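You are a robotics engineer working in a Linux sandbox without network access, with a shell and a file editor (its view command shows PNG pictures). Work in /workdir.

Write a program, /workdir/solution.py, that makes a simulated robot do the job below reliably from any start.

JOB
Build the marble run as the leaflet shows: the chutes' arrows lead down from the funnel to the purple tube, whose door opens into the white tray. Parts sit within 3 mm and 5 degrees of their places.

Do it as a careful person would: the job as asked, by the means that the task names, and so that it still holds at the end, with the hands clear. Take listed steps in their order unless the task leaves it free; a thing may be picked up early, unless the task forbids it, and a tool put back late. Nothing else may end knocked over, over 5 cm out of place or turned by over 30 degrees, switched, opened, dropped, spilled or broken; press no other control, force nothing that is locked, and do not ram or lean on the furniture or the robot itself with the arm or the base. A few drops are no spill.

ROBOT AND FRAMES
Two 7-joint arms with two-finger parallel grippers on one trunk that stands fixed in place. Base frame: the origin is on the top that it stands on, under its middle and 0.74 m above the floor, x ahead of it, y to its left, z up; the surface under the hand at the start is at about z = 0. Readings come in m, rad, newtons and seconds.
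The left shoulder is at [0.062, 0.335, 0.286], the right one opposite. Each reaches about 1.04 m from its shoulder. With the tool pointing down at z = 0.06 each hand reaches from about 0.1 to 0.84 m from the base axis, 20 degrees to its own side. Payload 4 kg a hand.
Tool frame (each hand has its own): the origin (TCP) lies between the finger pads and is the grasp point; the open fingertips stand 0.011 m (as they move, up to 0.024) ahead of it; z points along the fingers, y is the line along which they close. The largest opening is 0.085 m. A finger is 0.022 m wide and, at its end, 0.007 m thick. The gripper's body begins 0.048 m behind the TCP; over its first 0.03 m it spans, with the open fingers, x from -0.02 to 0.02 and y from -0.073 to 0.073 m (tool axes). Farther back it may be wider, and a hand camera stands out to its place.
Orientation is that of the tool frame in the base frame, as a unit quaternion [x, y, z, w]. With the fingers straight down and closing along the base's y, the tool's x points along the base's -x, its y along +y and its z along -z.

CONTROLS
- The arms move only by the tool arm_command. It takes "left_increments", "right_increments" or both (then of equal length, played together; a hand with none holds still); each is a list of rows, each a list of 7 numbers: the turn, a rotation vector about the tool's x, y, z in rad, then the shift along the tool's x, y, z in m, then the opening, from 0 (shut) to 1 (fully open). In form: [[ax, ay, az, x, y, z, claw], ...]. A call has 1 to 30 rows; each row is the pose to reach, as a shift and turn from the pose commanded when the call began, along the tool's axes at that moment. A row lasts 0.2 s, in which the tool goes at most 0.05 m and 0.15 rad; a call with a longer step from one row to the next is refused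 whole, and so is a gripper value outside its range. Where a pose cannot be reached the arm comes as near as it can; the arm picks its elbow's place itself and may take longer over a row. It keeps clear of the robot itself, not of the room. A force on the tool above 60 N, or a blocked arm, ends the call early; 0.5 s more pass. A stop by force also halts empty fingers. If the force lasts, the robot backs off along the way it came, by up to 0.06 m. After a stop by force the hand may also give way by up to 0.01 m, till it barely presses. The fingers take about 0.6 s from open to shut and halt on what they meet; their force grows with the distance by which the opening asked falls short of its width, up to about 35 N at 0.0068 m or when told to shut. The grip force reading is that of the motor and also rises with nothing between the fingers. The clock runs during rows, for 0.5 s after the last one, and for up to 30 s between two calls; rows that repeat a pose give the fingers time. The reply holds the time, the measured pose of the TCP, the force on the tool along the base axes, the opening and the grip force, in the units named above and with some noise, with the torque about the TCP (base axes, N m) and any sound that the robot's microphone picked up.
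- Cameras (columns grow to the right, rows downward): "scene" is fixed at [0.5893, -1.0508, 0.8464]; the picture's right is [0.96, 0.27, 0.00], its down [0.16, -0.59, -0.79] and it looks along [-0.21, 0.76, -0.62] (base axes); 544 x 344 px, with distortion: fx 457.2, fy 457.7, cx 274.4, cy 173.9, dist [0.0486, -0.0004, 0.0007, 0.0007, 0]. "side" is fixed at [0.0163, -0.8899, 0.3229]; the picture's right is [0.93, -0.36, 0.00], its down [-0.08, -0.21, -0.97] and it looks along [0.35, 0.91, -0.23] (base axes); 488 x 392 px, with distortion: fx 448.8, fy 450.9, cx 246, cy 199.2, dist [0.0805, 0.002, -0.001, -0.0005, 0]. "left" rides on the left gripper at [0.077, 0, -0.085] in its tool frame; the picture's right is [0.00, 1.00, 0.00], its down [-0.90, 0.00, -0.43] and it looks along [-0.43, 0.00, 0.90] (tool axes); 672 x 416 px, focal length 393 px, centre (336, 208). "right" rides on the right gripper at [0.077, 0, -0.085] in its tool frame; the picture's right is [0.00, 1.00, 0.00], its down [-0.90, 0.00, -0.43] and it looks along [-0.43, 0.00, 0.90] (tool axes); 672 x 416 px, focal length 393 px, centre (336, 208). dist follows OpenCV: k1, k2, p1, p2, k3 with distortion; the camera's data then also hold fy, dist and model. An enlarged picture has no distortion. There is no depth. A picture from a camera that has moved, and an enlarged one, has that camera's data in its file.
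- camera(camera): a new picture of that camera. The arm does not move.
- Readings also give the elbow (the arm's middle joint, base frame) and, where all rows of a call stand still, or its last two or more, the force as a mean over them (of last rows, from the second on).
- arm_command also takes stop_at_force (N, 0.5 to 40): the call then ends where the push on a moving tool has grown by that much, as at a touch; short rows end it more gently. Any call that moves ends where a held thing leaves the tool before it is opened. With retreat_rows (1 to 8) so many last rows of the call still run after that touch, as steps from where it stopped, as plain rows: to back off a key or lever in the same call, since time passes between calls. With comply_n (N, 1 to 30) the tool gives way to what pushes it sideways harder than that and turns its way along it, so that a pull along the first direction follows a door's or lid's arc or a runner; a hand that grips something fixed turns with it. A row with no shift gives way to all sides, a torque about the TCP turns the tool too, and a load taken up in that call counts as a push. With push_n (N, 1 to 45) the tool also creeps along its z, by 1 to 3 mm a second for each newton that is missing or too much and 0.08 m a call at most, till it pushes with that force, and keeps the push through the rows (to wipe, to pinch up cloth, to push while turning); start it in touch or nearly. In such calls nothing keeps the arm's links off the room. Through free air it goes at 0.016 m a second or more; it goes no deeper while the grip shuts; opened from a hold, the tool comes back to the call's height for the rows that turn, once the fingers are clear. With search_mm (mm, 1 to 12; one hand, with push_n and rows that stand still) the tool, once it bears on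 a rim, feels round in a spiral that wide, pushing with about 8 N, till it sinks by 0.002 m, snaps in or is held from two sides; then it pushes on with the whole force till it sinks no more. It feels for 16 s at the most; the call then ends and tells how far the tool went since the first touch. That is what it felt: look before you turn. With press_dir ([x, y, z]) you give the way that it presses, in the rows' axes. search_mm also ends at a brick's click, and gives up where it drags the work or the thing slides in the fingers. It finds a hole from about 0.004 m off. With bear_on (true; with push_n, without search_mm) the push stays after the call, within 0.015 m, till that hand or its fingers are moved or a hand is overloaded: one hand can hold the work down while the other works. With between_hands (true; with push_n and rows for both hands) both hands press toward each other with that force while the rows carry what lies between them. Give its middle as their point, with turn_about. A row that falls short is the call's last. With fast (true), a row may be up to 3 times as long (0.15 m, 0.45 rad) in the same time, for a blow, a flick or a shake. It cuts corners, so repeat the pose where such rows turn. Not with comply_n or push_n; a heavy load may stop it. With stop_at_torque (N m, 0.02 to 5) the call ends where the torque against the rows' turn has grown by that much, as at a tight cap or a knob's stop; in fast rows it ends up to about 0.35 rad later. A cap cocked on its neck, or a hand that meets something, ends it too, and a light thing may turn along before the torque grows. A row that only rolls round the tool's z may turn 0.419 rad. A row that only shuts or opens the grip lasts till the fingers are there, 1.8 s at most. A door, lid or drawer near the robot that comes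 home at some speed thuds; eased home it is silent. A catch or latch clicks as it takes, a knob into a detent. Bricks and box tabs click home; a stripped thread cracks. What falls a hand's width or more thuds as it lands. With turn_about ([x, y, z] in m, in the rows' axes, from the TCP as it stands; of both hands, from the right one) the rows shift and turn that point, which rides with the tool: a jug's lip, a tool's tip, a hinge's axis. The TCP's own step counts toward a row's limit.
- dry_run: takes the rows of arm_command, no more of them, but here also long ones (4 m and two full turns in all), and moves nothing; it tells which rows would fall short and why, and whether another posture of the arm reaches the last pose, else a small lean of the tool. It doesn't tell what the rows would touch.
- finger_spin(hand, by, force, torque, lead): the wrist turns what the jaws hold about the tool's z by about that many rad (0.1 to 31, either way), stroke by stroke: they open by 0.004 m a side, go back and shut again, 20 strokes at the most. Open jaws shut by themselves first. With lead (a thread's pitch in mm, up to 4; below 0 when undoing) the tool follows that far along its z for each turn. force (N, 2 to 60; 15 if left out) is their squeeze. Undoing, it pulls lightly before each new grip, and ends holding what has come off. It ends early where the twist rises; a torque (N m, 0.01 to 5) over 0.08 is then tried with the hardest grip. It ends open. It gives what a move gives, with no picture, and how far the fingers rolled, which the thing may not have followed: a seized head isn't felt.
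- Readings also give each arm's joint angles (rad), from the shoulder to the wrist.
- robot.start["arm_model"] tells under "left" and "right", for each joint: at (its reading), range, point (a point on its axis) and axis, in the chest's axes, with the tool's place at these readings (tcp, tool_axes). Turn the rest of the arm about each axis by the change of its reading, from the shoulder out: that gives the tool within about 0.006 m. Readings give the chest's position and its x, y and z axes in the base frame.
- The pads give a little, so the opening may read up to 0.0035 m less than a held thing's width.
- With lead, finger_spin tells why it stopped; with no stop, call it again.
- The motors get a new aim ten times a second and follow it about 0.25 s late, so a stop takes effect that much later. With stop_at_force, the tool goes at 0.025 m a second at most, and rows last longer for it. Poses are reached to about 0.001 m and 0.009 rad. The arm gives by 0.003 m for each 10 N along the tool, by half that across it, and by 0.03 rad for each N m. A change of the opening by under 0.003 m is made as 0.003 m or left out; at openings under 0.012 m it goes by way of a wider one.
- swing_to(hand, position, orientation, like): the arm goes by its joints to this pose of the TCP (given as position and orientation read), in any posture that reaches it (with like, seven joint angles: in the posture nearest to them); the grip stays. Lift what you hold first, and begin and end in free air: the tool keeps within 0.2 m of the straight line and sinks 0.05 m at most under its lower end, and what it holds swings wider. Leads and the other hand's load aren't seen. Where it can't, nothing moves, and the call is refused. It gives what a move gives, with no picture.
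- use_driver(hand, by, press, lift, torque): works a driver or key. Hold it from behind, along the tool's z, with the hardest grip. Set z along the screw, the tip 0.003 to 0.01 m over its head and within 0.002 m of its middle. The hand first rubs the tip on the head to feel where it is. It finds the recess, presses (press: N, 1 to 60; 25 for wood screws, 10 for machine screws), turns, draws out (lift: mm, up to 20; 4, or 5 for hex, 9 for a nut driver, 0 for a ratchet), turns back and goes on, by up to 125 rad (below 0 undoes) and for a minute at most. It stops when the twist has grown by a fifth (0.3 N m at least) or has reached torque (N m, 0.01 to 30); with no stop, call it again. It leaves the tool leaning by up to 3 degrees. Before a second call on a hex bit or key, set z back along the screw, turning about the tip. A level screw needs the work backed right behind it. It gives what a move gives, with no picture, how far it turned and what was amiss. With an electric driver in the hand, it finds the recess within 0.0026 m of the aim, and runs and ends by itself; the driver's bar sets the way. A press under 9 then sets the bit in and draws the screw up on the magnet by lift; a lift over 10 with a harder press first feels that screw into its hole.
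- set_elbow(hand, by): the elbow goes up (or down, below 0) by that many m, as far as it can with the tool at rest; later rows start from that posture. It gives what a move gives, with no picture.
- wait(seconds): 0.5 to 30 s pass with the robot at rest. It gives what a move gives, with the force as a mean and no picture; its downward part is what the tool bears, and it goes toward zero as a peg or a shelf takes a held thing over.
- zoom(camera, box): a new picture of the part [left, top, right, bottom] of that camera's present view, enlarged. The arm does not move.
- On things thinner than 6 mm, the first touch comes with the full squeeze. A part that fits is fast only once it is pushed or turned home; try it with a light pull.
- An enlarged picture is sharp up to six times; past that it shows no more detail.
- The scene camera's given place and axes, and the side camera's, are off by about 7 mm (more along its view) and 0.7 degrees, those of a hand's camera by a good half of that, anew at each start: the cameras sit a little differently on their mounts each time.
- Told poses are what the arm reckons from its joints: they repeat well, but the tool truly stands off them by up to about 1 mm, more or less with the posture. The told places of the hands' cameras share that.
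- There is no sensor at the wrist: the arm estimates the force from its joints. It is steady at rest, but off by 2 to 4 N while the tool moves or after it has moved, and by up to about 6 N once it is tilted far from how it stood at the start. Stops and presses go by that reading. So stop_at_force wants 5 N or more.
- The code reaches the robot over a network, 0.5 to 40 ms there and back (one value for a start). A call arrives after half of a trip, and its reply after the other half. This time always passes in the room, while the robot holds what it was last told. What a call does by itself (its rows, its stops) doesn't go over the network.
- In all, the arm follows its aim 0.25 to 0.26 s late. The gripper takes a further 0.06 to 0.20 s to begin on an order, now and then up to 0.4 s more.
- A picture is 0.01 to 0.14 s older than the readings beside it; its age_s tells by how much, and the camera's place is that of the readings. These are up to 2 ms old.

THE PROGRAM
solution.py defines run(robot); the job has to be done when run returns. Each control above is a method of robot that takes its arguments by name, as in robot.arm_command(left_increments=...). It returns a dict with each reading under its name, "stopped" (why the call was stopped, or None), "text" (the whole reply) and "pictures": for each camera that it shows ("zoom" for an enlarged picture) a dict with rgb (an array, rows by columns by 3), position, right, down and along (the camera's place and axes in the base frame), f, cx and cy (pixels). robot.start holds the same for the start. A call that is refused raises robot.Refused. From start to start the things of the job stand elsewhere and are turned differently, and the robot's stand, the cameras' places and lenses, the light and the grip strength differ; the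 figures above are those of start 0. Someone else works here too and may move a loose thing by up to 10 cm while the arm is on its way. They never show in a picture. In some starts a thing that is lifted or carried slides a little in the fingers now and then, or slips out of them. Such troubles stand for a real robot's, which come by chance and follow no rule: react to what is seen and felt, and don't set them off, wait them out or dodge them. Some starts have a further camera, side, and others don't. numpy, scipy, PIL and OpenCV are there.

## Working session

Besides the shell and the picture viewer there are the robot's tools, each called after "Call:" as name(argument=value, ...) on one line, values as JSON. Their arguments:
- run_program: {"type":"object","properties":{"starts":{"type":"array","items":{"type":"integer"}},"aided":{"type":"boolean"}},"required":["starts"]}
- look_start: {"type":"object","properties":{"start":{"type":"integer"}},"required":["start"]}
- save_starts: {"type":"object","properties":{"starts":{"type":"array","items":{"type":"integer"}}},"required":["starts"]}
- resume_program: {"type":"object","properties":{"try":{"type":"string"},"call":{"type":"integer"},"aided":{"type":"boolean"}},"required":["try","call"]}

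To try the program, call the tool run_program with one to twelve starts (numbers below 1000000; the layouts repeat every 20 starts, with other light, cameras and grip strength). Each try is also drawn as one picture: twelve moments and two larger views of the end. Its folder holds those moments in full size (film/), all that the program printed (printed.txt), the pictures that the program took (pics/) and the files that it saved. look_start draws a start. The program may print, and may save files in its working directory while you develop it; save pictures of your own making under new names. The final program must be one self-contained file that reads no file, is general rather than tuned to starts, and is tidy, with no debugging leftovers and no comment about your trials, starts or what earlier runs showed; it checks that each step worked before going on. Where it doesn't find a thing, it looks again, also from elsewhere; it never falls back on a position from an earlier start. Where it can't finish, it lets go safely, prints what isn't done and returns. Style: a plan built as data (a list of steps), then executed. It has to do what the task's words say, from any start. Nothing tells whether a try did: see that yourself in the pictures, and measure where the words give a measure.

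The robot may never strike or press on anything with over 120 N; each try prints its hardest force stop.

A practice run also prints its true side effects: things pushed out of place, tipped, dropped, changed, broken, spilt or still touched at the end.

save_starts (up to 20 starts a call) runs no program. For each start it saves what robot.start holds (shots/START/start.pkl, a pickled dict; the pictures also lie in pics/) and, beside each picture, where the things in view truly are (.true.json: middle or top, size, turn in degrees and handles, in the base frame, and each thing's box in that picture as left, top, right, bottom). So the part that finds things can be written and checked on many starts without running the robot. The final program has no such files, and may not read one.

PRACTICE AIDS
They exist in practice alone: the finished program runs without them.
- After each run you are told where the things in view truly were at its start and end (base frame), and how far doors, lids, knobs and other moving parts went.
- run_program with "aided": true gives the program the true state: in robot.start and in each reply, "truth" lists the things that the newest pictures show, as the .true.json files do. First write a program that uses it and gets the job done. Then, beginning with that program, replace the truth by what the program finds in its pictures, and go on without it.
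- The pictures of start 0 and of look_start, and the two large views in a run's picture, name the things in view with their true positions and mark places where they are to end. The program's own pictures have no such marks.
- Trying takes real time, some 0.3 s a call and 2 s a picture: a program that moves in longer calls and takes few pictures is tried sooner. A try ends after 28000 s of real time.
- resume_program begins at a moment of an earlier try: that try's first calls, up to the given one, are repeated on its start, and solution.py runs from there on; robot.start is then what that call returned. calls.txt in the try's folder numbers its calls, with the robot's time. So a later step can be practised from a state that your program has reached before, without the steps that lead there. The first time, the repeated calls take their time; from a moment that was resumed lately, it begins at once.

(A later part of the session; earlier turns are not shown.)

```bash
cd /workdir && sed -n 1480,1953p solution.py
```

```text
        _, index = cheapest(self.placing_strain(arm, tools, tool, final),
                            lambda index: self.placing_crowding(tools[index], width, others, final))
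        return None if index is None else goals[index]

    def arms_grasp(self, arm, body, others, goals, final, limit):
        tools, widths, costs = grips(body, final)
        costs += self.strain(arm, np.array([tools, shifted(tools, Z * CARRY)])).max(0)
        costs += 0.08 * np.abs(arm.posture(tools)[:, 6] - arm.joints[6]) + length(body.middle - arm.pose[:3, 3])
        for change in (inverse(tool) @ tools for tool in self.failed_grips):
            costs += 2 * (length(change[:, :3, 3]) < 0.02) * (change[:, 1, 1] * change[:, 2, 2]) ** 8
        tools, widths, costs = (column[costs < limit] for column in (tools, widths, costs))

        def surcharge(index):
            taking = self.crowding(tools[index], widths[index], others, 0.015)
            return cheapest(strains[index] - strains[index].min() + taking,
                            lambda goal: self.placing_crowding(placing[index, goal], widths[index], others, final))[0]

        placing = goals @ (inverse(body.pose) @ tools)[:, None]
        strains = self.placing_strain(arm, placing, tools, final)
        cost, index = cheapest(costs + strains.min(1, initial=np.inf), surcharge, limit)
        return None if index is None else Grasp(arm, tools[index], widths[index], body, goals, final, cost)

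    def best_grasp(self, bodies, goals, final=True, origin=None):
        """The best way to take one of the bodies so that the same arm can set it at one of the goals; or None.

        If the bodies are places that a part has yet to be brought to, the origin is that part."""
        best = None
        for body, arm in itertools.product(bodies, self.arms):
            others = self.neighbours(origin or body)
            best = self.arms_grasp(arm, body, others, goals, final, best.cost if best else np.inf) or best
        return best

    def free_poses(self, body, roll):
        """Poses in which the part could rest on bare table with room around it."""
        cell, corner = 0.01, np.array([0, -0.5, 0])
        places = corner + grid(np.arange(65), np.arange(105), [0.5])[:, :, 0] * cell
        bare = ~ndimage.binary_opening(self.doubt(places) > 0, np.ones((2, 2)))
        bare &= self.clearance(places, self.neighbours(body)) > 0
        room = ndimage.distance_transform_edt(bare).T * cell
        dice = np.random.default_rng(0)
        spots = dice.uniform((0.12, -0.35, -np.pi), (self.leaflet - 0.04, 0.45, np.pi), (1500, 3))
        sides = (1, -1) if body.form == "chute" else (1,)
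        rests = itertools.cycle([resting(body.kind, side * roll, 0, (0, 0, 0)).pose for side in sides])
        poses = np.array([pose(turn(Z, yaw), (x, y, 0)) @ next(rests) for x, y, yaw in spots])
        outlines = np.array([apply(rest, body.shape.corners) for rest in poses])
        gaps = lookup(room, (outlines - corner)[..., :2] / cell).min(1)
        order = np.argsort(0.05 * length(spots[:, :2] - MIDDLE) - np.minimum(gaps, 0.05))
        return poses[order[gaps[order] > 0.015][:80]]

    def stopovers(self, body, roll, goals):
        """Places on the table from which the part, resting that way, is best taken to a goal, and what that costs."""
        rests = self.free_poses(body, roll)
        onward = [self.best_grasp([Body(body.kind, rest)], goals, roll == 0, body) for rest in rests]
        costs = np.array([grasp.cost if grasp else np.inf for grasp in onward])
        order, lowest = np.argsort(costs, kind="stable")[:30], costs.min(initial=np.inf)
        return rests[order[costs[order] <= lowest + 0.8]], lowest

    def covered(self, body):
        """Whether another part is in the way of lifting this one."""
        raised = body.corners + Z * np.arange(0.025, 0.2, 0.012)[:, None, None]
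        return any(part.distance(raised).min() < -0.001 for part in self.built + self.neighbours(body))

    def route(self, body, goals, astray=False):
        """The first grasp on the part's way to one of the goals; or None.

        Where no arm can do it well in one go, the part is set down in between, and a fallen
        part is turned a quarter toward upright each time."""
        if astray and self.covered(body):
            return None
        best = None if astray else self.best_grasp([body], goals)
        for roll in [0, np.pi / 2, body.lean] if body.fallen else [0]:
            if best and (best.cost < (4.5 if roll else 2.6) or length(body.middle - self.last_put) < 0.03):
                break
            goals, onward = self.stopovers(body, roll, goals)
            spins = YAWS[::3] if body.fallen and body.form != "chute" else [0]
            rests = np.vstack([goals @ pose(turn(Z, spin)) for spin in spins])
            grasp = self.best_grasp([body], rests, final=False)
            if grasp and not (best and best.cost < grasp.cost + onward + 0.4):
                best = grasp
        return best


# ---------------------------------------------------------------------------- building

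ROUNDS = 30  # of look, act and check that one step may take
SEATED = 0.0023
DOOR_TURNS = np.linspace(-0.28, 0.28, 9)
DOOR_TOLERANCE = np.radians(3.5)


class Displaced(Trouble):
    """The base or the tower is not as it was."""


def crossing(eyes, points):
    """The point nearest to the rays from the eyes through the points, and how far it is from them."""
    across = [np.eye(3) - np.outer(ray, ray) for ray in unit(np.subtract(points, eyes))]
    point = np.linalg.solve(sum(across), sum(a @ eye for a, eye in zip(across, eyes)))
    return point, length(across[0] @ (point - eyes[0]))


def top_of(body):
    return apply(body.pose, Z * body.shape.rims[0, 0])


class Builder(Planner):
    def choose(self, kind, goals):
        """Which part of the kind to go for, with which arm and from which side."""
        bodies = [body.spun(spin) for body, _, turned, _ in self.sightings[kind]
                  for spin in ([0] if turned else YAWS[::12 if body.form == "chute" else 4])]
        if not bodies:
            raise Trouble(f"no {kind} is to be seen")
        grasp = self.best_grasp(bodies, goals)
        if grasp:
            return grasp.body, grasp.arm, heading(grasp.tool[:, 0])
        arm = self.handier(bodies[0].middle)
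        return bodies[0], arm, heading(bodies[0].middle - arm.shoulder)

    def inspect(self, body, arm, yaw):
        """Looks closely, from side after side, until the part's pose is plain."""
        for aside in (0, 2.1, -2.1, -1.05, 1.05, 3.1):
            arm, view = self.lookout(arm, body.middle, yaw + aside)
            arm.claw = (HOLDS[body.form][0] + PLAY) / WIDEST
            self.travel(arm, view)
            self.forget(body)
            found = [sighting for sighting in self.absorb(arm.look())
                     if sighting.body.kind == body.kind and length(sighting.body.middle - body.middle) < 0.025]
            if not found:
                break
            body, mark, turned, _ = found[0]
            if mark > 0.75 and not body.stands:
                raise Trouble(f"the {body.kind} does not stand on the table")
            if mark > 0.65 and turned and body.stands:
                return body
        else:
            self.set_aside(body)
        raise Trouble(f"the {body.kind} is not plain to see where it was")

    def approach(self, grasp):
        grasp.arm.claw = (grasp.width + PLAY) / WIDEST
        self.travel(grasp.arm, shifted(grasp.tool, Z * 0.05))

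    def aimed(self, grasp):
        """Goes right over the part, and gives the grasp corrected by a last look."""
        self.approach(grasp)
        body, shot = grasp.body, grasp.arm.look()
        spin = [Z * 0.05] if body.form == "chute" or np.sin(body.lean) > 0.4 else []
        seen, support = fit(shot, body, freedom([X * 0.006, Y * 0.006], spin), [self.base, *self.built])
        self.forget(body)
        if support < 0.45 or gone(shot, seen):
            raise Trouble(f"the {body.kind} is no longer where it was")
        return grasp._replace(tool=seen.pose @ inverse(body.pose) @ grasp.tool, body=seen)

    def take(self, grasp):
        arm, tool, width, body, *_ = grasp
        self.failed_grips.append(tool)
        if arm.move(shifted(tool, Z * 0.042), tool, speed=0.025, stop_at_force=8):
            raise Trouble(f"the hand met something on its way down to the {body.kind}")
        arm.grip(width - 0.009)
        arm.load, arm.load_width = body.moved(inverse(arm.pose)), width
        if not arm.holding:
            raise Trouble(f"the fingers did not close on the {body.kind} as they should")
        if arm.move(shifted(tool, Z * 0.06), speed=0.08) or not arm.holding:
            raise Trouble(f"the {body.kind} did not come up with the hand")
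        self.failed_grips.pop()

    def regard_load(self, arm):
        """Measures how the part sits in the fingers now."""
        shot = arm.look(apply(arm.carried.pose, arm.load.shape.corners * 1.3 - Z * 0.006))
        held = arm.load.moved(shot.tool)
        across, axis = shot.tool[:3, 1], held.pose[:3, 2]
        spin = [axis * {CHUTE: 0.006, EXIT: 0.05}[held.shape]] if not held.round else []

        def sliding(by, tipping):
            return freedom([np.cross(across, Z) * (0.0025 + by), across * 0.002, Z * by], [across * tipping] + spin)

        unslid = best_of(fit(shot, held.spun(yaw), sliding(0.0007, 0.006))
                         for yaw in (DOOR_TURNS if held.shape is EXIT else [0]))
        lower = [unslid.body.moved(pose(place=-Z * drop)) for drop in np.arange(0, 0.016, 0.003)]
        lower.append(fit(shot, lower[2], sliding(0.012, 0.35)).body)
        slid = [fit(shot, body, sliding(0.002, 0.07)) for body in lower]
        found = best_of([unslid] + [Fit(body, support - 0.04 - 0.4 * angle_between(body.pose[:3, 2], axis))
                                    for body, support in slid if body.apart(unslid.body) > 0.001])
        if found.support < 0.42:
            raise Trouble(f"the {held.kind} is not to be seen in the fingers")
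        arm.load = found.body.moved(inverse(shot.tool))

    def release(self, arm):
        arm.grip(min(WIDEST, arm.width + PLAY))
        arm.load = None
        arm.move(shifted(arm.pose, Z * HOVER), speed=0.08)

    def put_down(self, arm, goals=None):
        """Sets the held part on the table, at one of the goals if it can, else wherever there is room."""
        held = arm.carried
        grasp = functools.partial(Grasp, arm, arm.pose, arm.load_width, held)
        goal = None if goals is None else self.best_goal(grasp(goals))
        for roll in (0, np.pi / 2, held.lean):
            if goal is None:
                goal = self.best_goal(grasp(self.free_poses(held, roll)))
        if goal is None:
            raise Trouble(f"there is no room to put the {held.kind} down")
        self.travel(arm, shifted(goal @ inverse(arm.load.pose), Z * 0.055))
        with contextlib.suppress(Trouble):
            self.regard_load(arm)
        tool = goal @ inverse(arm.load.pose)
        if not arm.move(shifted(tool, Z * 0.045), shifted(tool, Z * 0.006), speed=0.025, stop_at_force=8):
            arm.move(shifted(tool, -Z * 0.002), speed=0.008, stop_at_force=5)
        self.release(arm)
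        self.note(Body(held.kind, goal), turned=not held.fallen)
        self.last_put = apply(goal, held.shape.middle)

    def locate(self, arm, tool, marks):
        """Looks from two sides over the tool pose. Gives how far each mark's top is from its place; or None."""
        arm.claw, eyes, tops = 0.2, [], []
        for view in sorted(hovers(tool), key=lambda view: length((view - arm.pose)[:3, 3])):
            if not eyes:
                self.travel(arm, view)
            elif arm.move(view, speed=0.12, rest=1):
                raise Trouble("the hand stopped over the tower")
            shot = arm.look(np.vstack([top_of(mark) + circle(mark.shape.radius + 0.025, 0, 12) for mark in marks]))
            fits = [fit(shot, mark, freedom([X * 0.009, Y * 0.009]),
                        [body for body in self.built if body.pose[2, 3] > mark.pose[2, 3] + 0.01]) for mark in marks]
            if min(support for _, support in fits) < 0.5:
                return None
            eyes.append(shot.eye)
            tops.append([top_of(mark) for mark, _ in fits])
        tops, gaps = zip(*(crossing(eyes, points) for points in zip(*tops)))
        return np.subtract(tops, [top_of(mark) for mark in marks]) if max(gaps) < 0.001 else None

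    def top_mark(self, column, level):
        """What stands on top of the column when it is built up to below that level."""
        below = [self.goal(step) for step in self.done if step.level == level - 1 and column in step.columns]
        if below and below[0].form in ("roof", "funnel"):
            return below[0]
        kind, height = (f"{below[0].colour} rim", below[0].pose[2, 3]) if below else ("wooden socket", 0)
        return Body(kind, self.base.pose @ pose(place=(*SOCKETS[column], height)))

    def viewpoints(self, step):
        """For each hand, the nearer first, a tool pose over which it can look at the step's place."""
        body = self.goal(step)
        tools, _, costs = grips(body)
        for arm in sorted(self.arms, key=lambda arm: length(arm.pose[:3, 3] - body.middle)):
            total = costs + self.placing_strain(arm, tools, arm.pose)
            if np.isfinite(total.min()):
                yield arm, tools[total.argmin()]

    def measure_seat(self, step, grasp):
        """Gives the goal pose as the rims under it really stand, and moves the base's pose along."""
        goal, rims = self.best_goal(grasp), [self.top_mark(column, step.level) for column in step.columns]
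        views = itertools.chain([(grasp.arm, goal @ inverse(grasp.body.pose) @ grasp.tool)], self.viewpoints(step))
        for arm, tool in views:
            offsets = self.locate(arm, tool, rims)
            if offsets is not None and np.abs(offsets[:, 2]).max() < 0.0035:
                twist = np.cross(goal[:3, 0], offsets[-1] - offsets[0])[2] / SPAN
                change = shifted(about(goal[:3, 3], turn(Z, twist)), offsets.mean(0) * (1, 1, 0))
                self.base = self.base.moved(change)
                return shifted(change @ goal, Z * offsets[:, 2].mean() / 2)
        raise Displaced(f"the seat of the {step.kind} is not where it was")

    def home(self, arm, seat, within):
        """Whether the held part is down in its seat, also if it has slid in the fingers since the last look."""
        if not arm.holding:
            raise Trouble(f"the {arm.load.kind} left the fingers over its seat")
        if (arm.carried.pose - seat)[2, 3] >= within:
            self.regard_load(arm)
        return (arm.carried.pose - seat)[2, 3] < within

    def insert(self, arm, seat):
        """Lowers the part into its seat. Where it catches on the rim, pushes, and then feels round for the seat."""
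        self.regard_load(arm)
        if arm.carried.lean > 0.2:
            raise Trouble(f"the {arm.load.kind} has turned too far in the fingers")
        tool = seat @ inverse(arm.load.pose)
        if not arm.move(shifted(tool, Z * 0.022), shifted(tool, Z * 0.011), speed=0.03, rest=1):
            arm.move(shifted(tool, Z * 0.009), shifted(tool, -Z * 0.002), speed=0.006, stop_at_force=5)
        if self.home(arm, seat, SEATED):
            return
        for feeling in ({}, {"search_mm": 2}, {"search_mm": 3}):
            arm.command([arm.pose] * (2 if feeling else 8), push_n=8, press_dir=(-arm.pose[2, :3]).tolist(), **feeling)
            if self.home(arm, seat, SPIGOT / 2):
                return
        raise Trouble(f"the {arm.load.kind} did not go into its seat")

    def place(self, arm, seat):
        """Sets the held part in its seat. One that slips out right over it may well have landed there."""
        try:
            self.travel(arm, shifted(seat @ inverse(arm.load.pose), Z * 0.04))
            self.insert(arm, seat)
        except Trouble:
            arm.move(shifted(arm.pose, Z * 0.01))
            if arm.holding or length((arm.carried.pose - seat)[:2, 3]) > 0.015:
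                raise
        self.release(arm)

    def sits(self, step):
        """Whether the step's part is seen in its place, by the nearer hand or else by the other."""
        marks = [self.top_mark(column, step.level + 1) for column in self.open_columns(step)]
        for arm, tool in self.viewpoints(step):
            offsets = self.locate(arm, tool, marks)
            if offsets is not None and (np.abs(offsets) < (0.004, 0.004, SEATED)).all():
                return True
        return False

    def door_straight(self):
        """Whether the purple tube's door is seen to face the tray."""
        tube = next(body for body in self.built if body.shape is EXIT)
        others = [self.base] + [body for body in self.built if body.shape is not EXIT]
        ways = freedom([X * 0.004, Y * 0.004, Z * 0.001], [Z * 0.05])
        for aside in (0, 0.25, -0.25):
            arm, view = self.lookout(min(self.arms, key=self.parked), tube.middle, heading(tube.pose[:, 0]) + aside)
            arm.claw = 1.0
            self.travel(arm, view)
            shot = arm.look(tube.middle + circle(0.035, 0, 12))
            fits = [fit(shot, tube.spun(yaw), ways, others) for yaw in DOOR_TURNS]
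            seen, support = best_of(fits)
            if support > max(0.72, 0.07 + min(found.support for found in fits)):
                return angle_between(seen.pose[:3, 0], tube.pose[:3, 0]) < DOOR_TOLERANCE
        return False

    def set_aside(self, body):
        """Moves a loose or built part, as it stands or lies, to a free place. Tells whether a hand could."""
        before, self.done = self.done, [step for step in self.done if not self.goal(step).coincides(body)]
        rests = self.free_poses(body, body.lean)
        grasp = None if self.covered(body) else self.best_grasp([body], rests, final=False)
        if grasp is None:
            self.done = before
        else:
            self.hand_on(body, grasp)
        return grasp is not None

    def confirm(self, step):
        """Checks a built part. Its step is to be done again if it doesn't sit or has turned the door."""
        if not self.sits(step):
            for old in [step, *self.above(step)]:
                self.done.remove(old)
                self.note(self.goal(old))
        elif "tray" in self.open_columns(step) and step.level < 2 and not self.door_straight():
            for old in [PLAN[0], *self.above(PLAN[0])][::-1]:
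                if not self.set_aside(self.goal(old)):
                    raise Trouble(f"the door is askew and no hand can take the {old.kind} off again")
        return step in self.done

    def review(self):
        """Checks the top of each column; what is wrong further down shows there too."""
        tops = [step for step in self.done if self.open_columns(step)]
        return all([step in self.done and self.confirm(step) for step in tops])

    def make_room(self, body):
        """Moves the nearest loose part away from the body, or else takes a part off the tower."""
        def gap(other):
            return other.distance(np.maximum(body.corners, (-1, -1, other.middle[2]))).min()

        others = sorted((other for other in self.neighbours(body) if gap(other) < 0.02), key=gap)
        if self.by_tower(body):
            others += sorted((self.goal(step) for step in self.done if not self.above(step)), key=gap)
        if not any(self.set_aside(other) for other in others):
            raise Trouble(f"no hand can take the {body.kind} where it is")

    def by_tower(self, body):
        return self.beside_tower(body.corners).min() < 0.05

    def hand_on(self, body, grasp):
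        """Brings the part to where it can be taken better, or first makes room if there is no grasp."""
        if grasp is None:
            self.make_room(body)
        else:
            self.take(self.aimed(grasp))
            self.put_down(grasp.arm, grasp.goals)

    def rescue(self, body):
        """Deals with a part that does not stand on the table. It may turn out to sit in its place."""
        body = self.examine(body)
        pending = [step for step in PLAN if step not in self.done]
        seated = [step for step in pending
                  if self.goal(step).coincides(body) and not any(carries(lower, step) for lower in pending)]
        if seated:
            self.forget(body)
            self.done += seated
        elif not body.stands:
            self.hand_on(body, self.route(body, self.goal_poses(self.next_step(body.kind)), astray=True))

    def build_in(self, step, grasp):
        seat = self.measure_seat(step, grasp)
        self.take(self.aimed(grasp))
        self.place(grasp.arm, seat)
        self.done.append(step)
        self.tower_top = max(self.tower_top, SOCKET_TOP + LEVEL * (step.level + 1))
        if not (self.confirm(step) if len(self.done) < len(PLAN) else self.review()):
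            raise Displaced("a part does not sit as it should")

    def advance(self, step):
        """Builds the step's part in, or does the next thing that has to be done before."""
        for kind in dict.fromkeys(begun.kind for begun in self.rounds):
            self.account_for(kind)
        strays = [body for body in self.loose if not body.stands and (body.kind == step.kind or self.by_tower(body))]
        if strays:
            self.rescue(max(strays, key=lambda body: body.middle[2]))
            return
        goals = self.goal_poses(step)
        body = self.inspect(*self.choose(step.kind, goals))
        grasp = self.route(body, goals)
        if grasp and grasp.final:
            self.build_in(step, grasp)
        else:
            self.hand_on(body, grasp)

    def let_go(self):
        """Lifts the hands clear, and puts down what they still hold."""
        for arm in self.arms:
            if arm.holding:
                arm.move(shifted(arm.pose, Z * 0.03), speed=0.08)
            if arm.holding:
                self.put_down(arm)
            elif arm.load or arm.pose[2, 3] < 0.35:
                self.release(arm)

    def recover(self, trouble):
        """Gets into a state from which the step can be tried again."""
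        dropped = any(arm.load and not arm.holding and self.by_tower(arm.carried) for arm in self.arms)
        self.let_go()
        if isinstance(trouble, Displaced) and not self.locate_base([shot for _, shot in self.pictures(SURVEY)]):
            raise Displaced("the base is not to be seen")
        if dropped or isinstance(trouble, Displaced):
            self.review()

    def prepare(self):
        for count in itertools.count(1):
            try:
                self.wake()
                return self.get_bearings()
            except Trouble as trouble:
                if count == 3:
                    raise
                print(f"Looking again, as {trouble}.")

    def build(self):
        pending = None
        while len(self.done) < len(PLAN):
            step = self.next_step()
            self.rounds[step] += 1
            if self.rounds[step] > ROUNDS:
                raise Trouble(f"the {step.kind} has been tried too often")
            try:
                trouble, pending = pending, None
                if trouble:
                    self.recover(trouble)
                else:
                    self.advance(step)
            except (Trouble, ValueError) as trouble:
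                print(f"Trying again, as {trouble}.")
                pending = trouble

    def stand_back(self):
        with contextlib.suppress(Trouble):
            self.let_go()
        for arm in self.arms:
            with contextlib.suppress(Trouble):
                self.fly(arm, self.parking(arm))


def run(robot):
    builder = Builder(robot)
    try:
        builder.prepare()
        builder.build()
    except Exception as trouble:
        print(f"Giving up, as {trouble}.")
    builder.stand_back()
    for step in PLAN:
        if step not in builder.done:
            print(f"Not done: the {step.kind} on level {step.level + 1}, over the {' and '.join(step.columns)} socket.")
    if len(builder.done) == len(PLAN):
        print("The marble run is built.")
```

Call:
run_program(starts=[2000,2001,2002,2003,2004,2005,2006,2007,2008,2009])

```text
start 2000: the program ran to its end; ended at 610 s after 376 calls; force stops 0; side effects: none; picture: runs/029_start2000/film.png
truly, at the start (base frame, m): marble run base middle [0.354, -0.013, 0.015], turned -96.0 degrees; purple exit tube middle [0.337, -0.223, 0.022], turned 144.0 degrees; yellow tube middle [0.283, -0.387, 0.022], turned 30.0 degrees; yellow tube middle [0.247, -0.245, 0.022], turned 3.0 degrees; yellow tube middle [0.292, -0.314, 0.022], turned 137.0 degrees; yellow tube middle [0.183, -0.36, 0.022], turned -132.0 degrees; yellow tube middle [0.429, -0.398, 0.022], turned -126.0 degrees; green chute middle [0.365, 0.195, 0.022], turned -77.0 degrees; blue chute middle [0.136, 0.105, 0.022], turned -79.0 degrees; orange chute middle [0.443, 0.214, 0.022], turned 88.0 degrees; red chute middle [0.124, -0.13, 0.022], turned -45.0 degrees; teal funnel middle [0.508, -0.338,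 0.019], turned -16.0 degrees; pink turret roof middle [0.401, -0.284, 0.019], turned 21.0 degrees; pink turret roof middle [0.438, -0.223, 0.019], turned -100.0 degrees; jupiter ball middle [0.421, -0.475, 0.052], turned -170.0 degrees; red marble middle [0.608, -0.34, 0.017], turned 90.0 degrees
truly, at the end (base frame, m): marble run base middle [0.354, -0.013, 0.015], turned -96.0 degrees; purple exit tube middle [0.329, -0.01, 0.04], turned 174.0 degrees; yellow tube middle [0.418, -0.075, 0.076], turned 40.0 degrees; yellow tube middle [0.43, 0.035, 0.04], turned 27.0 degrees; yellow tube middle [0.419, -0.075, 0.04], turned 161.0 degrees; yellow tube middle [0.429, 0.034, 0.148], turned -78.0 degrees; yellow tube middle [0.329, -0.011, 0.112], turned -72.0 degrees; green chute middle [0.379, 0.012, 0.076], turned -156.0 degrees; blue chute middle [0.424, -0.02, 0.112], turned 84.0 degrees; orange chute middle [0.373, -0.043, 0.148], turned -36.0 degrees; red chute middle [0.378, 0.012, 0.184], turned -156.0 degrees; teal funnel middle [0.428, 0.034, 0.217], turned 24.0 degrees; pink turret roof middle [0.328, -0.01, 0.217], turned 61.0 degrees; pink turret roof middle [0.418, -0.075, 0.181], turned -91.0 degrees; jupiter ball middle [0.421, -0.475, 0.052], turned -170.0 degrees; venus ball middle [0.423, -0.537, 0.038], turned 110.0 degrees
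The marble run is built.

start 2001: the program ran to its end; ended at 1015 s after 567 calls; force stops 0; side effects: none; picture: runs/029_start2001/film.png
truly, at the start (base frame, m): marble run base middle [0.387, -0.061, 0.015], turned -85.0 degrees; purple exit tube middle [0.264, -0.388, 0.022], turned 153.0 degrees; yellow tube middle [0.202, -0.241, 0.022], turned -6.0 degrees; yellow tube middle [0.374, -0.346, 0.022], turned -41.0 degrees; yellow tube middle [0.293, -0.289, 0.022], turned 161.0 degrees; yellow tube middle [0.335, -0.192, 0.022], turned -75.0 degrees; yellow tube middle [0.437, -0.271, 0.022], turned 157.0 degrees; green chute middle [0.192, -0.019, 0.022], turned 82.0 degrees; blue chute middle [0.152, 0.147, 0.022], turned -103.0 degrees; orange chute middle [0.442, 0.199, 0.022], turned 71.0 degrees; red chute middle [0.306, 0.186, 0.022], turned 60.0 degrees; teal funnel middle [0.144, -0.157, 0.019], turned -21.0 degrees; pink turret roof middle [0.516, -0.445, 0.019], turned -163.0 degrees; pink turret roof middle [0.416, -0.205, 0.019], turned -114.0 degrees; jupiter ball middle [0.421, -0.525, 0.052], turned -170.0 degrees; uranus ball middle [0.273, -0.523, 0.043], turned 150.0 degrees
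truly, at the end (base frame, m): marble run base middle [0.387, -0.061, 0.015], turned -85.0 degrees; purple exit tube middle [0.362, -0.063, 0.04], turned -175.0 degrees; yellow tube middle [0.462, -0.11, 0.076], turned 0.0 degrees; yellow tube middle [0.362, -0.064, 0.112], turned 8.0 degrees; yellow tube middle [0.453, -0.001, 0.148], turned -164.0 degrees; yellow tube middle [0.452, 0.0, 0.04], turned -55.0 degrees; yellow tube middle [0.462, -0.11, 0.04], turned 107.0 degrees; green chute middle [0.407, -0.032, 0.076], turned -145.0 degrees; blue chute middle [0.457, -0.056, 0.112], turned 95.0 degrees; orange chute middle [0.412, -0.087, 0.148], turned -25.0 degrees; red chute middle [0.408, -0.032, 0.184], turned -145.0 degrees; teal funnel middle [0.453, -0.001, 0.217], turned 14.0 degrees; pink turret roof middle [0.363, -0.063, 0.217], turned -113.0 degrees; pink turret roof middle [0.462, -0.111, 0.181], turned -109.0 degrees; jupiter ball middle [0.421, -0.525, 0.052], turned -170.0 degrees; venus ball middle [0.423, -0.587, 0.038], turned 110.0 degrees
Trying again, as a part does not sit as it should.
Trying again, as the yellow tube is not plain to see where it lay.
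Trying again, as the yellow tube is no longer where it was.
The marble run is built.

start 2002: the program ran to its end; ended at 655 s after 399 calls; force stops 0; side effects: none; picture: runs/029_start2002/film.png
truly, at the start (base frame, m): marble run base middle [0.374, -0.129, 0.015], turned -88.0 degrees; purple exit tube middle [0.443, -0.328, 0.022], turned -3.0 degrees; yellow tube middle [0.222, -0.289, 0.022], turned -27.0 degrees; yellow tube middle [0.201, -0.09, 0.022], turned 87.0 degrees; yellow tube middle [0.55, -0.354, 0.022], turned 57.0 degrees; yellow tube middle [0.145, -0.179, 0.022], turned -44.0 degrees; yellow tube middle [0.41, -0.411, 0.022], turned 44.0 degrees; green chute middle [0.403, 0.131, 0.022], turned -90.0 degrees; blue chute middle [0.133, 0.149, 0.022], turned -10.0 degrees; orange chute middle [0.507, 0.08, 0.022], turned 97.0 degrees; red chute middle [0.171, -0.019, 0.022], turned 10.0 degrees; teal funnel middle [0.329, -0.442, 0.019], turned 10.0 degrees; pink turret roof middle [0.502, -0.258, 0.019], turned 123.0 degrees; pink turret roof middle [0.339, -0.304, 0.019], turned -159.0 degrees; marble run leaflet middle [0.676, -0.056, 0.133], turned -90.0 degrees; jupiter ball middle [0.421, -0.575, 0.052], turned -170.0 degrees
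truly, at the end (base frame, m): marble run base middle [0.374, -0.128, 0.015], turned -88.0 degrees; purple exit tube middle [0.349, -0.129, 0.04], turned -178.0 degrees; yellow tube middle [0.446, -0.181, 0.076], turned 35.0 degrees; yellow tube middle [0.442, -0.071, 0.04], turned 119.0 degrees; yellow tube middle [0.349, -0.129, 0.112], turned 89.0 degrees; yellow tube middle [0.446, -0.181, 0.04], turned -57.0 degrees; yellow tube middle [0.442, -0.071, 0.148], turned 91.0 degrees; green chute middle [0.396, -0.1, 0.076], turned -148.0 degrees; blue chute middle [0.444, -0.126, 0.112], turned 92.0 degrees; orange chute middle [0.398, -0.155, 0.148], turned -28.0 degrees; red chute middle [0.396, -0.101, 0.184], turned -148.0 degrees; teal funnel middle [0.442, -0.071, 0.217], turned 42.0 degrees; pink turret roof middle [0.446, -0.181, 0.181], turned 140.0 degrees; pink turret roof middle [0.349, -0.13, 0.217], turned -127.0 degrees; jupiter ball middle [0.421, -0.575, 0.052], turned -170.0 degrees; venus ball middle [0.423, -0.637, 0.038], turned 110.0 degrees
The marble run is built.

start 2003: the program ran to its end; ended at 671 s after 401 calls; force stops 0; side effects: none; picture: runs/029_start2003/film.png
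truly, at the start (base frame, m): marble run base middle [0.403, 0.073, 0.015], turned -85.0 degrees; purple exit tube middle [0.414, -0.21, 0.022], turned 9.0 degrees; yellow tube middle [0.53, -0.104, 0.022], turned 79.0 degrees; yellow tube middle [0.252, -0.185, 0.022], turned -93.0 degrees; yellow tube middle [0.393, -0.271, 0.022], turned -94.0 degrees; yellow tube middle [0.311, -0.188, 0.022], turned -13.0 degrees; yellow tube middle [0.304, -0.104, 0.022], turned -158.0 degrees; green chute middle [0.402, 0.35, 0.022], turned 80.0 degrees; blue chute middle [0.182, 0.104, 0.022], turned -86.0 degrees; orange chute middle [0.498, 0.301, 0.022], turned 102.0 degrees; red chute middle [0.201, 0.286, 0.022], turned -96.0 degrees; teal funnel middle [0.126, -0.219, 0.019], turned -4.0 degrees; pink turret roof middle [0.383, -0.114, 0.019], turned 88.0 degrees; pink turret roof middle [0.542, -0.274, 0.019], turned -95.0 degrees; jupiter ball middle [0.421, -0.375, 0.052], turned -170.0 degrees; blue marble middle [0.608, -0.18, 0.017], turned 90.0 degrees
truly, at the end (base frame, m): marble run base middle [0.403, 0.073, 0.015], turned -85.0 degrees; purple exit tube middle [0.378, 0.071, 0.04], turned -176.0 degrees; yellow tube middle [0.477, 0.024, 0.04], turned 84.0 degrees; yellow tube middle [0.469, 0.133, 0.148], turned -43.0 degrees; yellow tube middle [0.378, 0.071, 0.112], turned -60.0 degrees; yellow tube middle [0.477, 0.024, 0.076], turned 22.0 degrees; yellow tube middle [0.469, 0.133, 0.04], turned -123.0 degrees; green chute middle [0.424, 0.102, 0.076], turned -145.0 degrees; blue chute middle [0.473, 0.079, 0.112], turned 94.0 degrees; orange chute middle [0.428, 0.048, 0.148], turned -26.0 degrees; red chute middle [0.424, 0.102, 0.184],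 turned -146.0 degrees; teal funnel middle [0.469, 0.133, 0.217], turned 46.0 degrees; pink turret roof middle [0.477, 0.024, 0.181], turned 107.0 degrees; pink turret roof middle [0.378, 0.072, 0.217], turned -46.0 degrees; jupiter ball middle [0.421, -0.375, 0.052], turned -170.0 degrees; venus ball middle [0.423, -0.437, 0.038], turned 110.0 degrees
Trying again, as the pink roof is no longer where it was.
The marble run is built.

start 2004: the program ran to its end; ended at 884 s after 495 calls; force stops 0; side effects: none; picture: runs/029_start2004/film.png
truly, at the start (base frame, m): marble run base middle [0.258, -0.02, 0.015], turned -90.0 degrees; purple exit tube middle [0.112, 0.018, 0.022], turned 175.0 degrees; yellow tube middle [0.11, 0.088, 0.022], turned 145.0 degrees; yellow tube middle [0.175, -0.251, 0.022], turned -89.0 degrees; yellow tube middle [0.236, -0.364, 0.022], turned -10.0 degrees; yellow tube middle [0.089, -0.055, 0.022], turned 143.0 degrees; yellow tube middle [0.242, -0.211, 0.022], turned 119.0 degrees; green chute middle [0.294, 0.215, 0.022], turned -94.0 degrees; blue chute middle [0.049, 0.159, 0.022], turned -177.0 degrees; orange chute middle [0.389, 0.226, 0.022], turned -82.0 degrees; red chute middle [0.216, 0.198, 0.022], turned 84.0 degrees; teal funnel middle [0.391, -0.384, 0.019], turned -40.0 degrees; pink turret roof middle [0.069, -0.164, 0.019], turned 40.0 degrees; pink turret roof middle [0.402, 0.062, 0.019], turned -79.0 degrees; marble run leaflet middle [0.554, -0.004, 0.133], turned -85.0 degrees; jupiter ball middle [0.321, -0.475, 0.052], turned -170.0 degrees
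truly, at the end (base frame, m): marble run base middle [0.258, -0.02, 0.015], turned -90.0 degrees; purple exit tube middle [0.233, -0.02, 0.04], turned -180.0 degrees; yellow tube middle [0.329, -0.075, 0.04], turned 117.0 degrees; yellow tube middle [0.329, -0.075, 0.076], turned -96.0 degrees; yellow tube middle [0.329, 0.035, 0.148], turned -39.0 degrees; yellow tube middle [0.234, -0.02, 0.112], turned 158.0 degrees; yellow tube middle [0.328, 0.035, 0.04], turned 119.0 degrees; green chute middle [0.281, 0.008, 0.076], turned -150.0 degrees; blue chute middle [0.329, -0.02, 0.112], turned 90.0 degrees; orange chute middle [0.282, -0.047, 0.148], turned -30.0 degrees; red chute middle [0.282, 0.008, 0.184], turned -150.0 degrees; teal funnel middle [0.33, 0.035, 0.217], turned 20.0 degrees; pink turret roof middle [0.329, -0.075, 0.181], turned 70.0 degrees; pink turret roof middle [0.234, -0.019, 0.217], turned -64.0 degrees; jupiter ball middle [0.321, -0.475, 0.052], turned -170.0 degrees; venus ball middle [0.323, -0.537, 0.038], turned 110.0 degrees
Trying again, as the yellow tube did not come up with the hand.
The marble run is built.

start 2005: the program ran to its end; ended at 853 s after 513 calls; force stops 0; side effects: none; picture: runs/029_start2005/film.png
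truly, at the start (base frame, m): marble run base middle [0.286, 0.147, 0.015], turned -92.0 degrees; purple exit tube middle [0.251, -0.162, 0.022], turned 22.0 degrees; yellow tube middle [0.211, 0.292, 0.022], turned -44.0 degrees; yellow tube middle [0.117, 0.009, 0.022], turned 76.0 degrees; yellow tube middle [0.309, 0.019, 0.022], turned -175.0 degrees; yellow tube middle [0.204, -0.086, 0.022], turned 38.0 degrees; yellow tube middle [0.47, -0.198, 0.022], turned -107.0 degrees; green chute middle [0.312, 0.387, 0.022], turned -102.0 degrees; blue chute middle [0.168, 0.41, 0.022], turned -105.0 degrees; orange chute middle [0.393, 0.36, 0.022], turned 100.0 degrees; red chute middle [0.094, 0.133, 0.022], turned -89.0 degrees; teal funnel middle [0.095, -0.22, 0.019], turned -144.0 degrees; pink turret roof middle [0.377, -0.058, 0.019], turned 148.0 degrees; pink turret roof middle [0.247, -0.012, 0.019], turned -148.0 degrees; blue marble middle [0.558, -0.13, 0.017], turned 90.0 degrees; green marble middle [0.558, -0.16, 0.017], turned 90.0 degrees
truly, at the end (base frame, m): marble run base middle [0.286, 0.147, 0.015], turned -92.0 degrees; purple exit tube middle [0.261, 0.148, 0.04], turned 178.0 degrees; yellow tube middle [0.262, 0.147, 0.112], turned -46.0 degrees; yellow tube middle [0.359, 0.198, 0.148], turned 117.0 degrees; yellow tube middle [0.359, 0.199, 0.04], turned -117.0 degrees; yellow tube middle [0.354, 0.089, 0.04], turned 96.0 degrees; yellow tube middle [0.355, 0.089, 0.076], turned -79.0 degrees; green chute middle [0.31, 0.173, 0.076], turned -152.0 degrees; blue chute middle [0.357, 0.143, 0.112], turned 88.0 degrees; orange chute middle [0.308, 0.118, 0.148], turned -33.0 degrees; red chute middle [0.31, 0.173, 0.184], turned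 -153.0 degrees; teal funnel middle [0.359, 0.198, 0.217], turned -147.0 degrees; pink turret roof middle [0.354, 0.088, 0.181], turned 161.0 degrees; pink turret roof middle [0.261, 0.148, 0.217], turned -136.0 degrees; solar system leaflet middle [0.607, -0.58, 0.133], turned -90.0 degrees; venus ball middle [0.373, -0.387, 0.038], turned 110.0 degrees
Trying again, as the yellow tube is no longer where it was.
Trying again, as a part does not sit as it should.
The marble run is built.

start 2006: the program ran to its end; ended at 671 s after 400 calls; force stops 0; side effects: none; picture: runs/029_start2006/film.png
truly, at the start (base frame, m): marble run base middle [0.26, 0.2, 0.015], turned 93.0 degrees; purple exit tube middle [0.537, -0.092, 0.022], turned 168.0 degrees; yellow tube middle [0.356, 0.057, 0.022], turned -149.0 degrees; yellow tube middle [0.286, -0.027, 0.022], turned -170.0 degrees; yellow tube middle [0.447, 0.011, 0.022], turned -43.0 degrees; yellow tube middle [0.091, -0.056, 0.022], turned 117.0 degrees; yellow tube middle [0.5, 0.09, 0.022], turned 180.0 degrees; green chute middle [0.399, 0.382, 0.022], turned -90.0 degrees; blue chute middle [0.136, 0.472, 0.022], turned 148.0 degrees; orange chute middle [0.494, 0.361, 0.022], turned 77.0 degrees; red chute middle [0.285, 0.389, 0.022], turned 77.0 degrees; teal funnel middle [0.264, -0.125, 0.019], turned -1.0 degrees; pink turret roof middle [0.183, 0.022, 0.019], turned 124.0 degrees; pink turret roof middle [0.386, -0.111, 0.019], turned 152.0 degrees; marble run leaflet middle [0.665, 0.272, 0.133], turned -95.0 degrees; jupiter ball middle [0.421, -0.275, 0.052], turned -170.0 degrees
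truly, at the end (base frame, m): marble run base middle [0.26, 0.201, 0.015], turned 93.0 degrees; purple exit tube middle [0.285, 0.202, 0.04], turned 2.0 degrees; yellow tube middle [0.193, 0.142, 0.04], turned -147.0 degrees; yellow tube middle [0.187, 0.252, 0.04], turned -168.0 degrees; yellow tube middle [0.187, 0.252, 0.076], turned 6.0 degrees; yellow tube middle [0.194, 0.142, 0.148], turned 151.0 degrees; yellow tube middle [0.286, 0.202, 0.112], turned -177.0 degrees; green chute middle [0.239, 0.172, 0.076], turned 33.0 degrees; blue chute middle [0.191, 0.197, 0.112], turned -87.0 degrees; orange chute middle [0.237, 0.227, 0.148], turned 153.0 degrees; red chute middle [0.24, 0.172, 0.184], turned 33.0 degrees; teal funnel middle [0.193, 0.142, 0.217], turned 2.0 degrees; pink turret roof middle [0.188, 0.252, 0.181], turned 97.0 degrees; pink turret roof middle [0.286, 0.202, 0.217], turned 140.0 degrees; sun ball middle [0.35, -0.721, 0.063], turned 30.0 degrees; saturn ball middle [0.423, -0.723, 0.048], turned 150.0 degrees
The marble run is built.

start 2007: the program ran to its end; ended at 985 s after 557 calls; force stops 0; side effects: none; picture: runs/029_start2007/film.png
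truly, at the start (base frame, m): marble run base middle [0.387, -0.016, 0.015], turned -90.0 degrees; purple exit tube middle [0.278, -0.235, 0.022], turned 92.0 degrees; yellow tube middle [0.166, -0.222, 0.022], turned 168.0 degrees; yellow tube middle [0.489, -0.394, 0.022], turned 75.0 degrees; yellow tube middle [0.194, -0.047, 0.022], turned 160.0 degrees; yellow tube middle [0.2, -0.376, 0.022], turned 109.0 degrees; yellow tube middle [0.291, -0.152, 0.022], turned -145.0 degrees; green chute middle [0.139, 0.125, 0.022], turned 97.0 degrees; blue chute middle [0.215, 0.208, 0.022], turned -94.0 degrees; orange chute middle [0.405, 0.186, 0.022], turned 105.0 degrees; red chute middle [0.312, 0.229, 0.022], turned 108.0 degrees; teal funnel middle [0.347, -0.269, 0.019], turned 4.0 degrees; pink turret roof middle [0.379, -0.409, 0.019], turned 168.0 degrees; pink turret roof middle [0.465, -0.27, 0.019], turned -66.0 degrees; jupiter ball middle [0.421, -0.475, 0.052], turned -170.0 degrees; marble run leaflet middle [0.643, 0.087, 0.133], turned -97.0 degrees
truly, at the end (base frame, m): marble run base middle [0.387, -0.016, 0.015], turned -90.0 degrees; purple exit tube middle [0.362, -0.016, 0.04], turned 179.0 degrees; yellow tube middle [0.457, -0.071, 0.076], turned 108.0 degrees; yellow tube middle [0.362, -0.016, 0.112], turned 135.0 degrees; yellow tube middle [0.457, -0.071, 0.04], turned -168.0 degrees; yellow tube middle [0.457, 0.039, 0.148], turned 154.0 degrees; yellow tube middle [0.457, 0.039, 0.04], turned -115.0 degrees; green chute middle [0.41, 0.012, 0.076], turned -150.0 degrees; blue chute middle [0.457, -0.016, 0.112], turned 90.0 degrees; orange chute middle [0.41, -0.044, 0.148], turned -30.0 degrees; red chute middle [0.41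, 0.011, 0.184], turned -150.0 degrees; teal funnel middle [0.457, 0.039, 0.217], turned 33.0 degrees; pink turret roof middle [0.362, -0.016, 0.217], turned -162.0 degrees; pink turret roof middle [0.457, -0.071, 0.181], turned -36.0 degrees; jupiter ball middle [0.421, -0.475, 0.052], turned -170.0 degrees; venus ball middle [0.423, -0.537, 0.038], turned 110.0 degrees
Trying again, as a part does not sit as it should.
Trying again, as the yellow tube is not plain to see where it lay.
Trying again, as the yellow tube is no longer where it was.
The marble run is built.

start 2008: the program ran to its end; ended at 644 s after 403 calls; force stops 0; side effects: none; picture: runs/029_start2008/film.png
truly, at the start (base frame, m): marble run base middle [0.313, 0.025, 0.015], turned 178.0 degrees; purple exit tube middle [0.299, -0.177, 0.022], turned -73.0 degrees; yellow tube middle [0.225, -0.24, 0.022], turned 125.0 degrees; yellow tube middle [0.089, -0.006, 0.022], turned -107.0 degrees; yellow tube middle [0.391, -0.163, 0.022], turned 110.0 degrees; yellow tube middle [0.133, -0.106, 0.022], turned 76.0 degrees; yellow tube middle [0.448, -0.075, 0.022], turned -152.0 degrees; green chute middle [0.408, 0.346, 0.022], turned -82.0 degrees; blue chute middle [0.21, 0.299, 0.022], turned -139.0 degrees; orange chute middle [0.479, 0.139, 0.022], turned -93.0 degrees; red chute middle [0.34, 0.308, 0.022], turned 92.0 degrees; teal funnel middle [0.493, -0.283, 0.019], turned 27.0 degrees; pink turret roof middle [0.522, -0.02, 0.019], turned -25.0 degrees; pink turret roof middle [0.133, -0.236, 0.019], turned -1.0 degrees; marble run leaflet middle [0.663, 0.091, 0.133], turned -91.0 degrees; jupiter ball middle [0.421, -0.375, 0.052], turned -170.0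 degrees
truly, at the end (base frame, m): marble run base middle [0.314, 0.025, 0.015], turned 178.0 degrees; purple exit tube middle [0.315, 0.05, 0.04], turned 89.0 degrees; yellow tube middle [0.314, 0.05, 0.112], turned 153.0 degrees; yellow tube middle [0.367, -0.046, 0.148], turned -94.0 degrees; yellow tube middle [0.257, -0.043, 0.04], turned 108.0 degrees; yellow tube middle [0.257, -0.044, 0.076], turned 91.0 degrees; yellow tube middle [0.367, -0.047, 0.04], turned 161.0 degrees; green chute middle [0.341, 0.002, 0.076], turned 118.0 degrees; blue chute middle [0.312, -0.045, 0.112], turned -1.0 degrees; orange chute middle [0.286, 0.003, 0.148], turned -121.0 degrees; red chute middle [0.341, 0.002, 0.184], turned 119.0 degrees; teal funnel middle [0.367, -0.047, 0.217], turned 70.0 degrees; pink turret roof middle [0.257, -0.044, 0.181], turned -57.0 degrees; pink turret roof middle [0.315, 0.05, 0.217], turned 13.0 degrees; jupiter ball middle [0.421, -0.375, 0.052], turned -170.0 degrees; venus ball middle [0.423, -0.437, 0.038], turned 110.0 degrees
Trying again, as the red chute is no longer where it was.
The marble run is built.

start 2009: the program ran to its end; ended at 872 s after 501 calls; force stops 0; side effects: none; picture: runs/029_start2009/film.png
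truly, at the start (base frame, m): marble run base middle [0.391, -0.003, 0.015], turned 137.0 degrees; purple exit tube middle [0.236, -0.189, 0.022], turned -88.0 degrees; yellow tube middle [0.133, 0.047, 0.022], turned 43.0 degrees; yellow tube middle [0.294, -0.274, 0.022], turned 6.0 degrees; yellow tube middle [0.202, 0.0, 0.022], turned -2.0 degrees; yellow tube middle [0.529, -0.24, 0.022], turned -32.0 degrees; yellow tube middle [0.425, -0.334, 0.022], turned -22.0 degrees; green chute middle [0.394, 0.232, 0.022], turned -97.0 degrees; blue chute middle [0.188, 0.282, 0.022], turned 41.0 degrees; orange chute middle [0.515, 0.224, 0.022], turned 88.0 degrees; red chute middle [0.311, 0.225, 0.022], turned 90.0 degrees; teal funnel middle [0.334, -0.345, 0.019], turned 82.0 degrees; pink turret roof middle [0.391, -0.21, 0.019], turned -72.0 degrees; pink turret roof middle [0.206, -0.272, 0.019], turned 130.0 degrees; jupiter ball middle [0.421, -0.425, 0.052], turned -170.0 degrees; venus ball middle [0.423, -0.487, 0.038], turned 110.0 degrees
truly, at the end (base frame, m): marble run base middle [0.391, -0.003, 0.015], turned 137.0 degrees; purple exit tube middle [0.409, 0.016, 0.04], turned 47.0 degrees; yellow tube middle [0.409, 0.015, 0.112], turned 17.0 degrees; yellow tube middle [0.304, -0.017, 0.04], turned 21.0 degrees; yellow tube middle [0.384, -0.092, 0.04], turned 17.0 degrees; yellow tube middle [0.304, -0.016, 0.076], turned 15.0 degrees; yellow tube middle [0.384, -0.092, 0.148], turned 18.0 degrees; green chute middle [0.397, -0.038, 0.076], turned 77.0 degrees; blue chute middle [0.344, -0.054, 0.112], turned -43.0 degrees; orange chute middle [0.356, -0.001, 0.148], turned -163.0 degrees; red chute middle [0.397, -0.039, 0.184], turned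 77.0 degrees; teal funnel middle [0.384, -0.093, 0.217], turned 96.0 degrees; pink turret roof middle [0.304, -0.017, 0.181], turned -40.0 degrees; pink turret roof middle [0.409, 0.015, 0.217], turned 162.0 degrees; jupiter ball middle [0.421, -0.425, 0.052], turned -170.0 degrees; venus ball middle [0.423, -0.487, 0.038], turned 110.0 degrees
Trying again, as the orange chute is no longer where it was.
Trying again, as the right arm stopped on its way: stopped in row 5 (right hand): the held thing left the tool; the commanded pose is now the measured one.
The marble run is built.
```

```bash
cd /workdir && ls runs/029_start2001 runs/029_start2001/film && cat runs/029_start2001/printed.txt && head -5 runs/029_start2001/calls.txt | cut -c1-300 && ls runs/029_start2001/pics | wc -l && grep -n -i "left the tool\|thud\|stopped" runs/029_start200[1579]/calls.txt | grep -v "push on" | cut -c1-260 | head -40
```

```text
runs/029_start2001:
calls.txt
film
film.png
pics
printed.txt
solution.py

runs/029_start2001/film:
00_0s.png
01_32s.png
02_71s.png
03_122s.png
04_155s.png
05_219s.png
06_293s.png
07_422s.png
08_538s.png
09_668s.png
10_917s.png
11_1015s.png
Trying again, as a part does not sit as it should.
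Trying again, as the yellow tube is not plain to see where it lay.
Trying again, as the yellow tube is no longer where it was.
The marble run is built.
1 1.4 s arm_command
2 2.3 s arm_command
3 10.2 s swing_to
4 18.8 s swing_to
5 19.7 s arm_command
350
```

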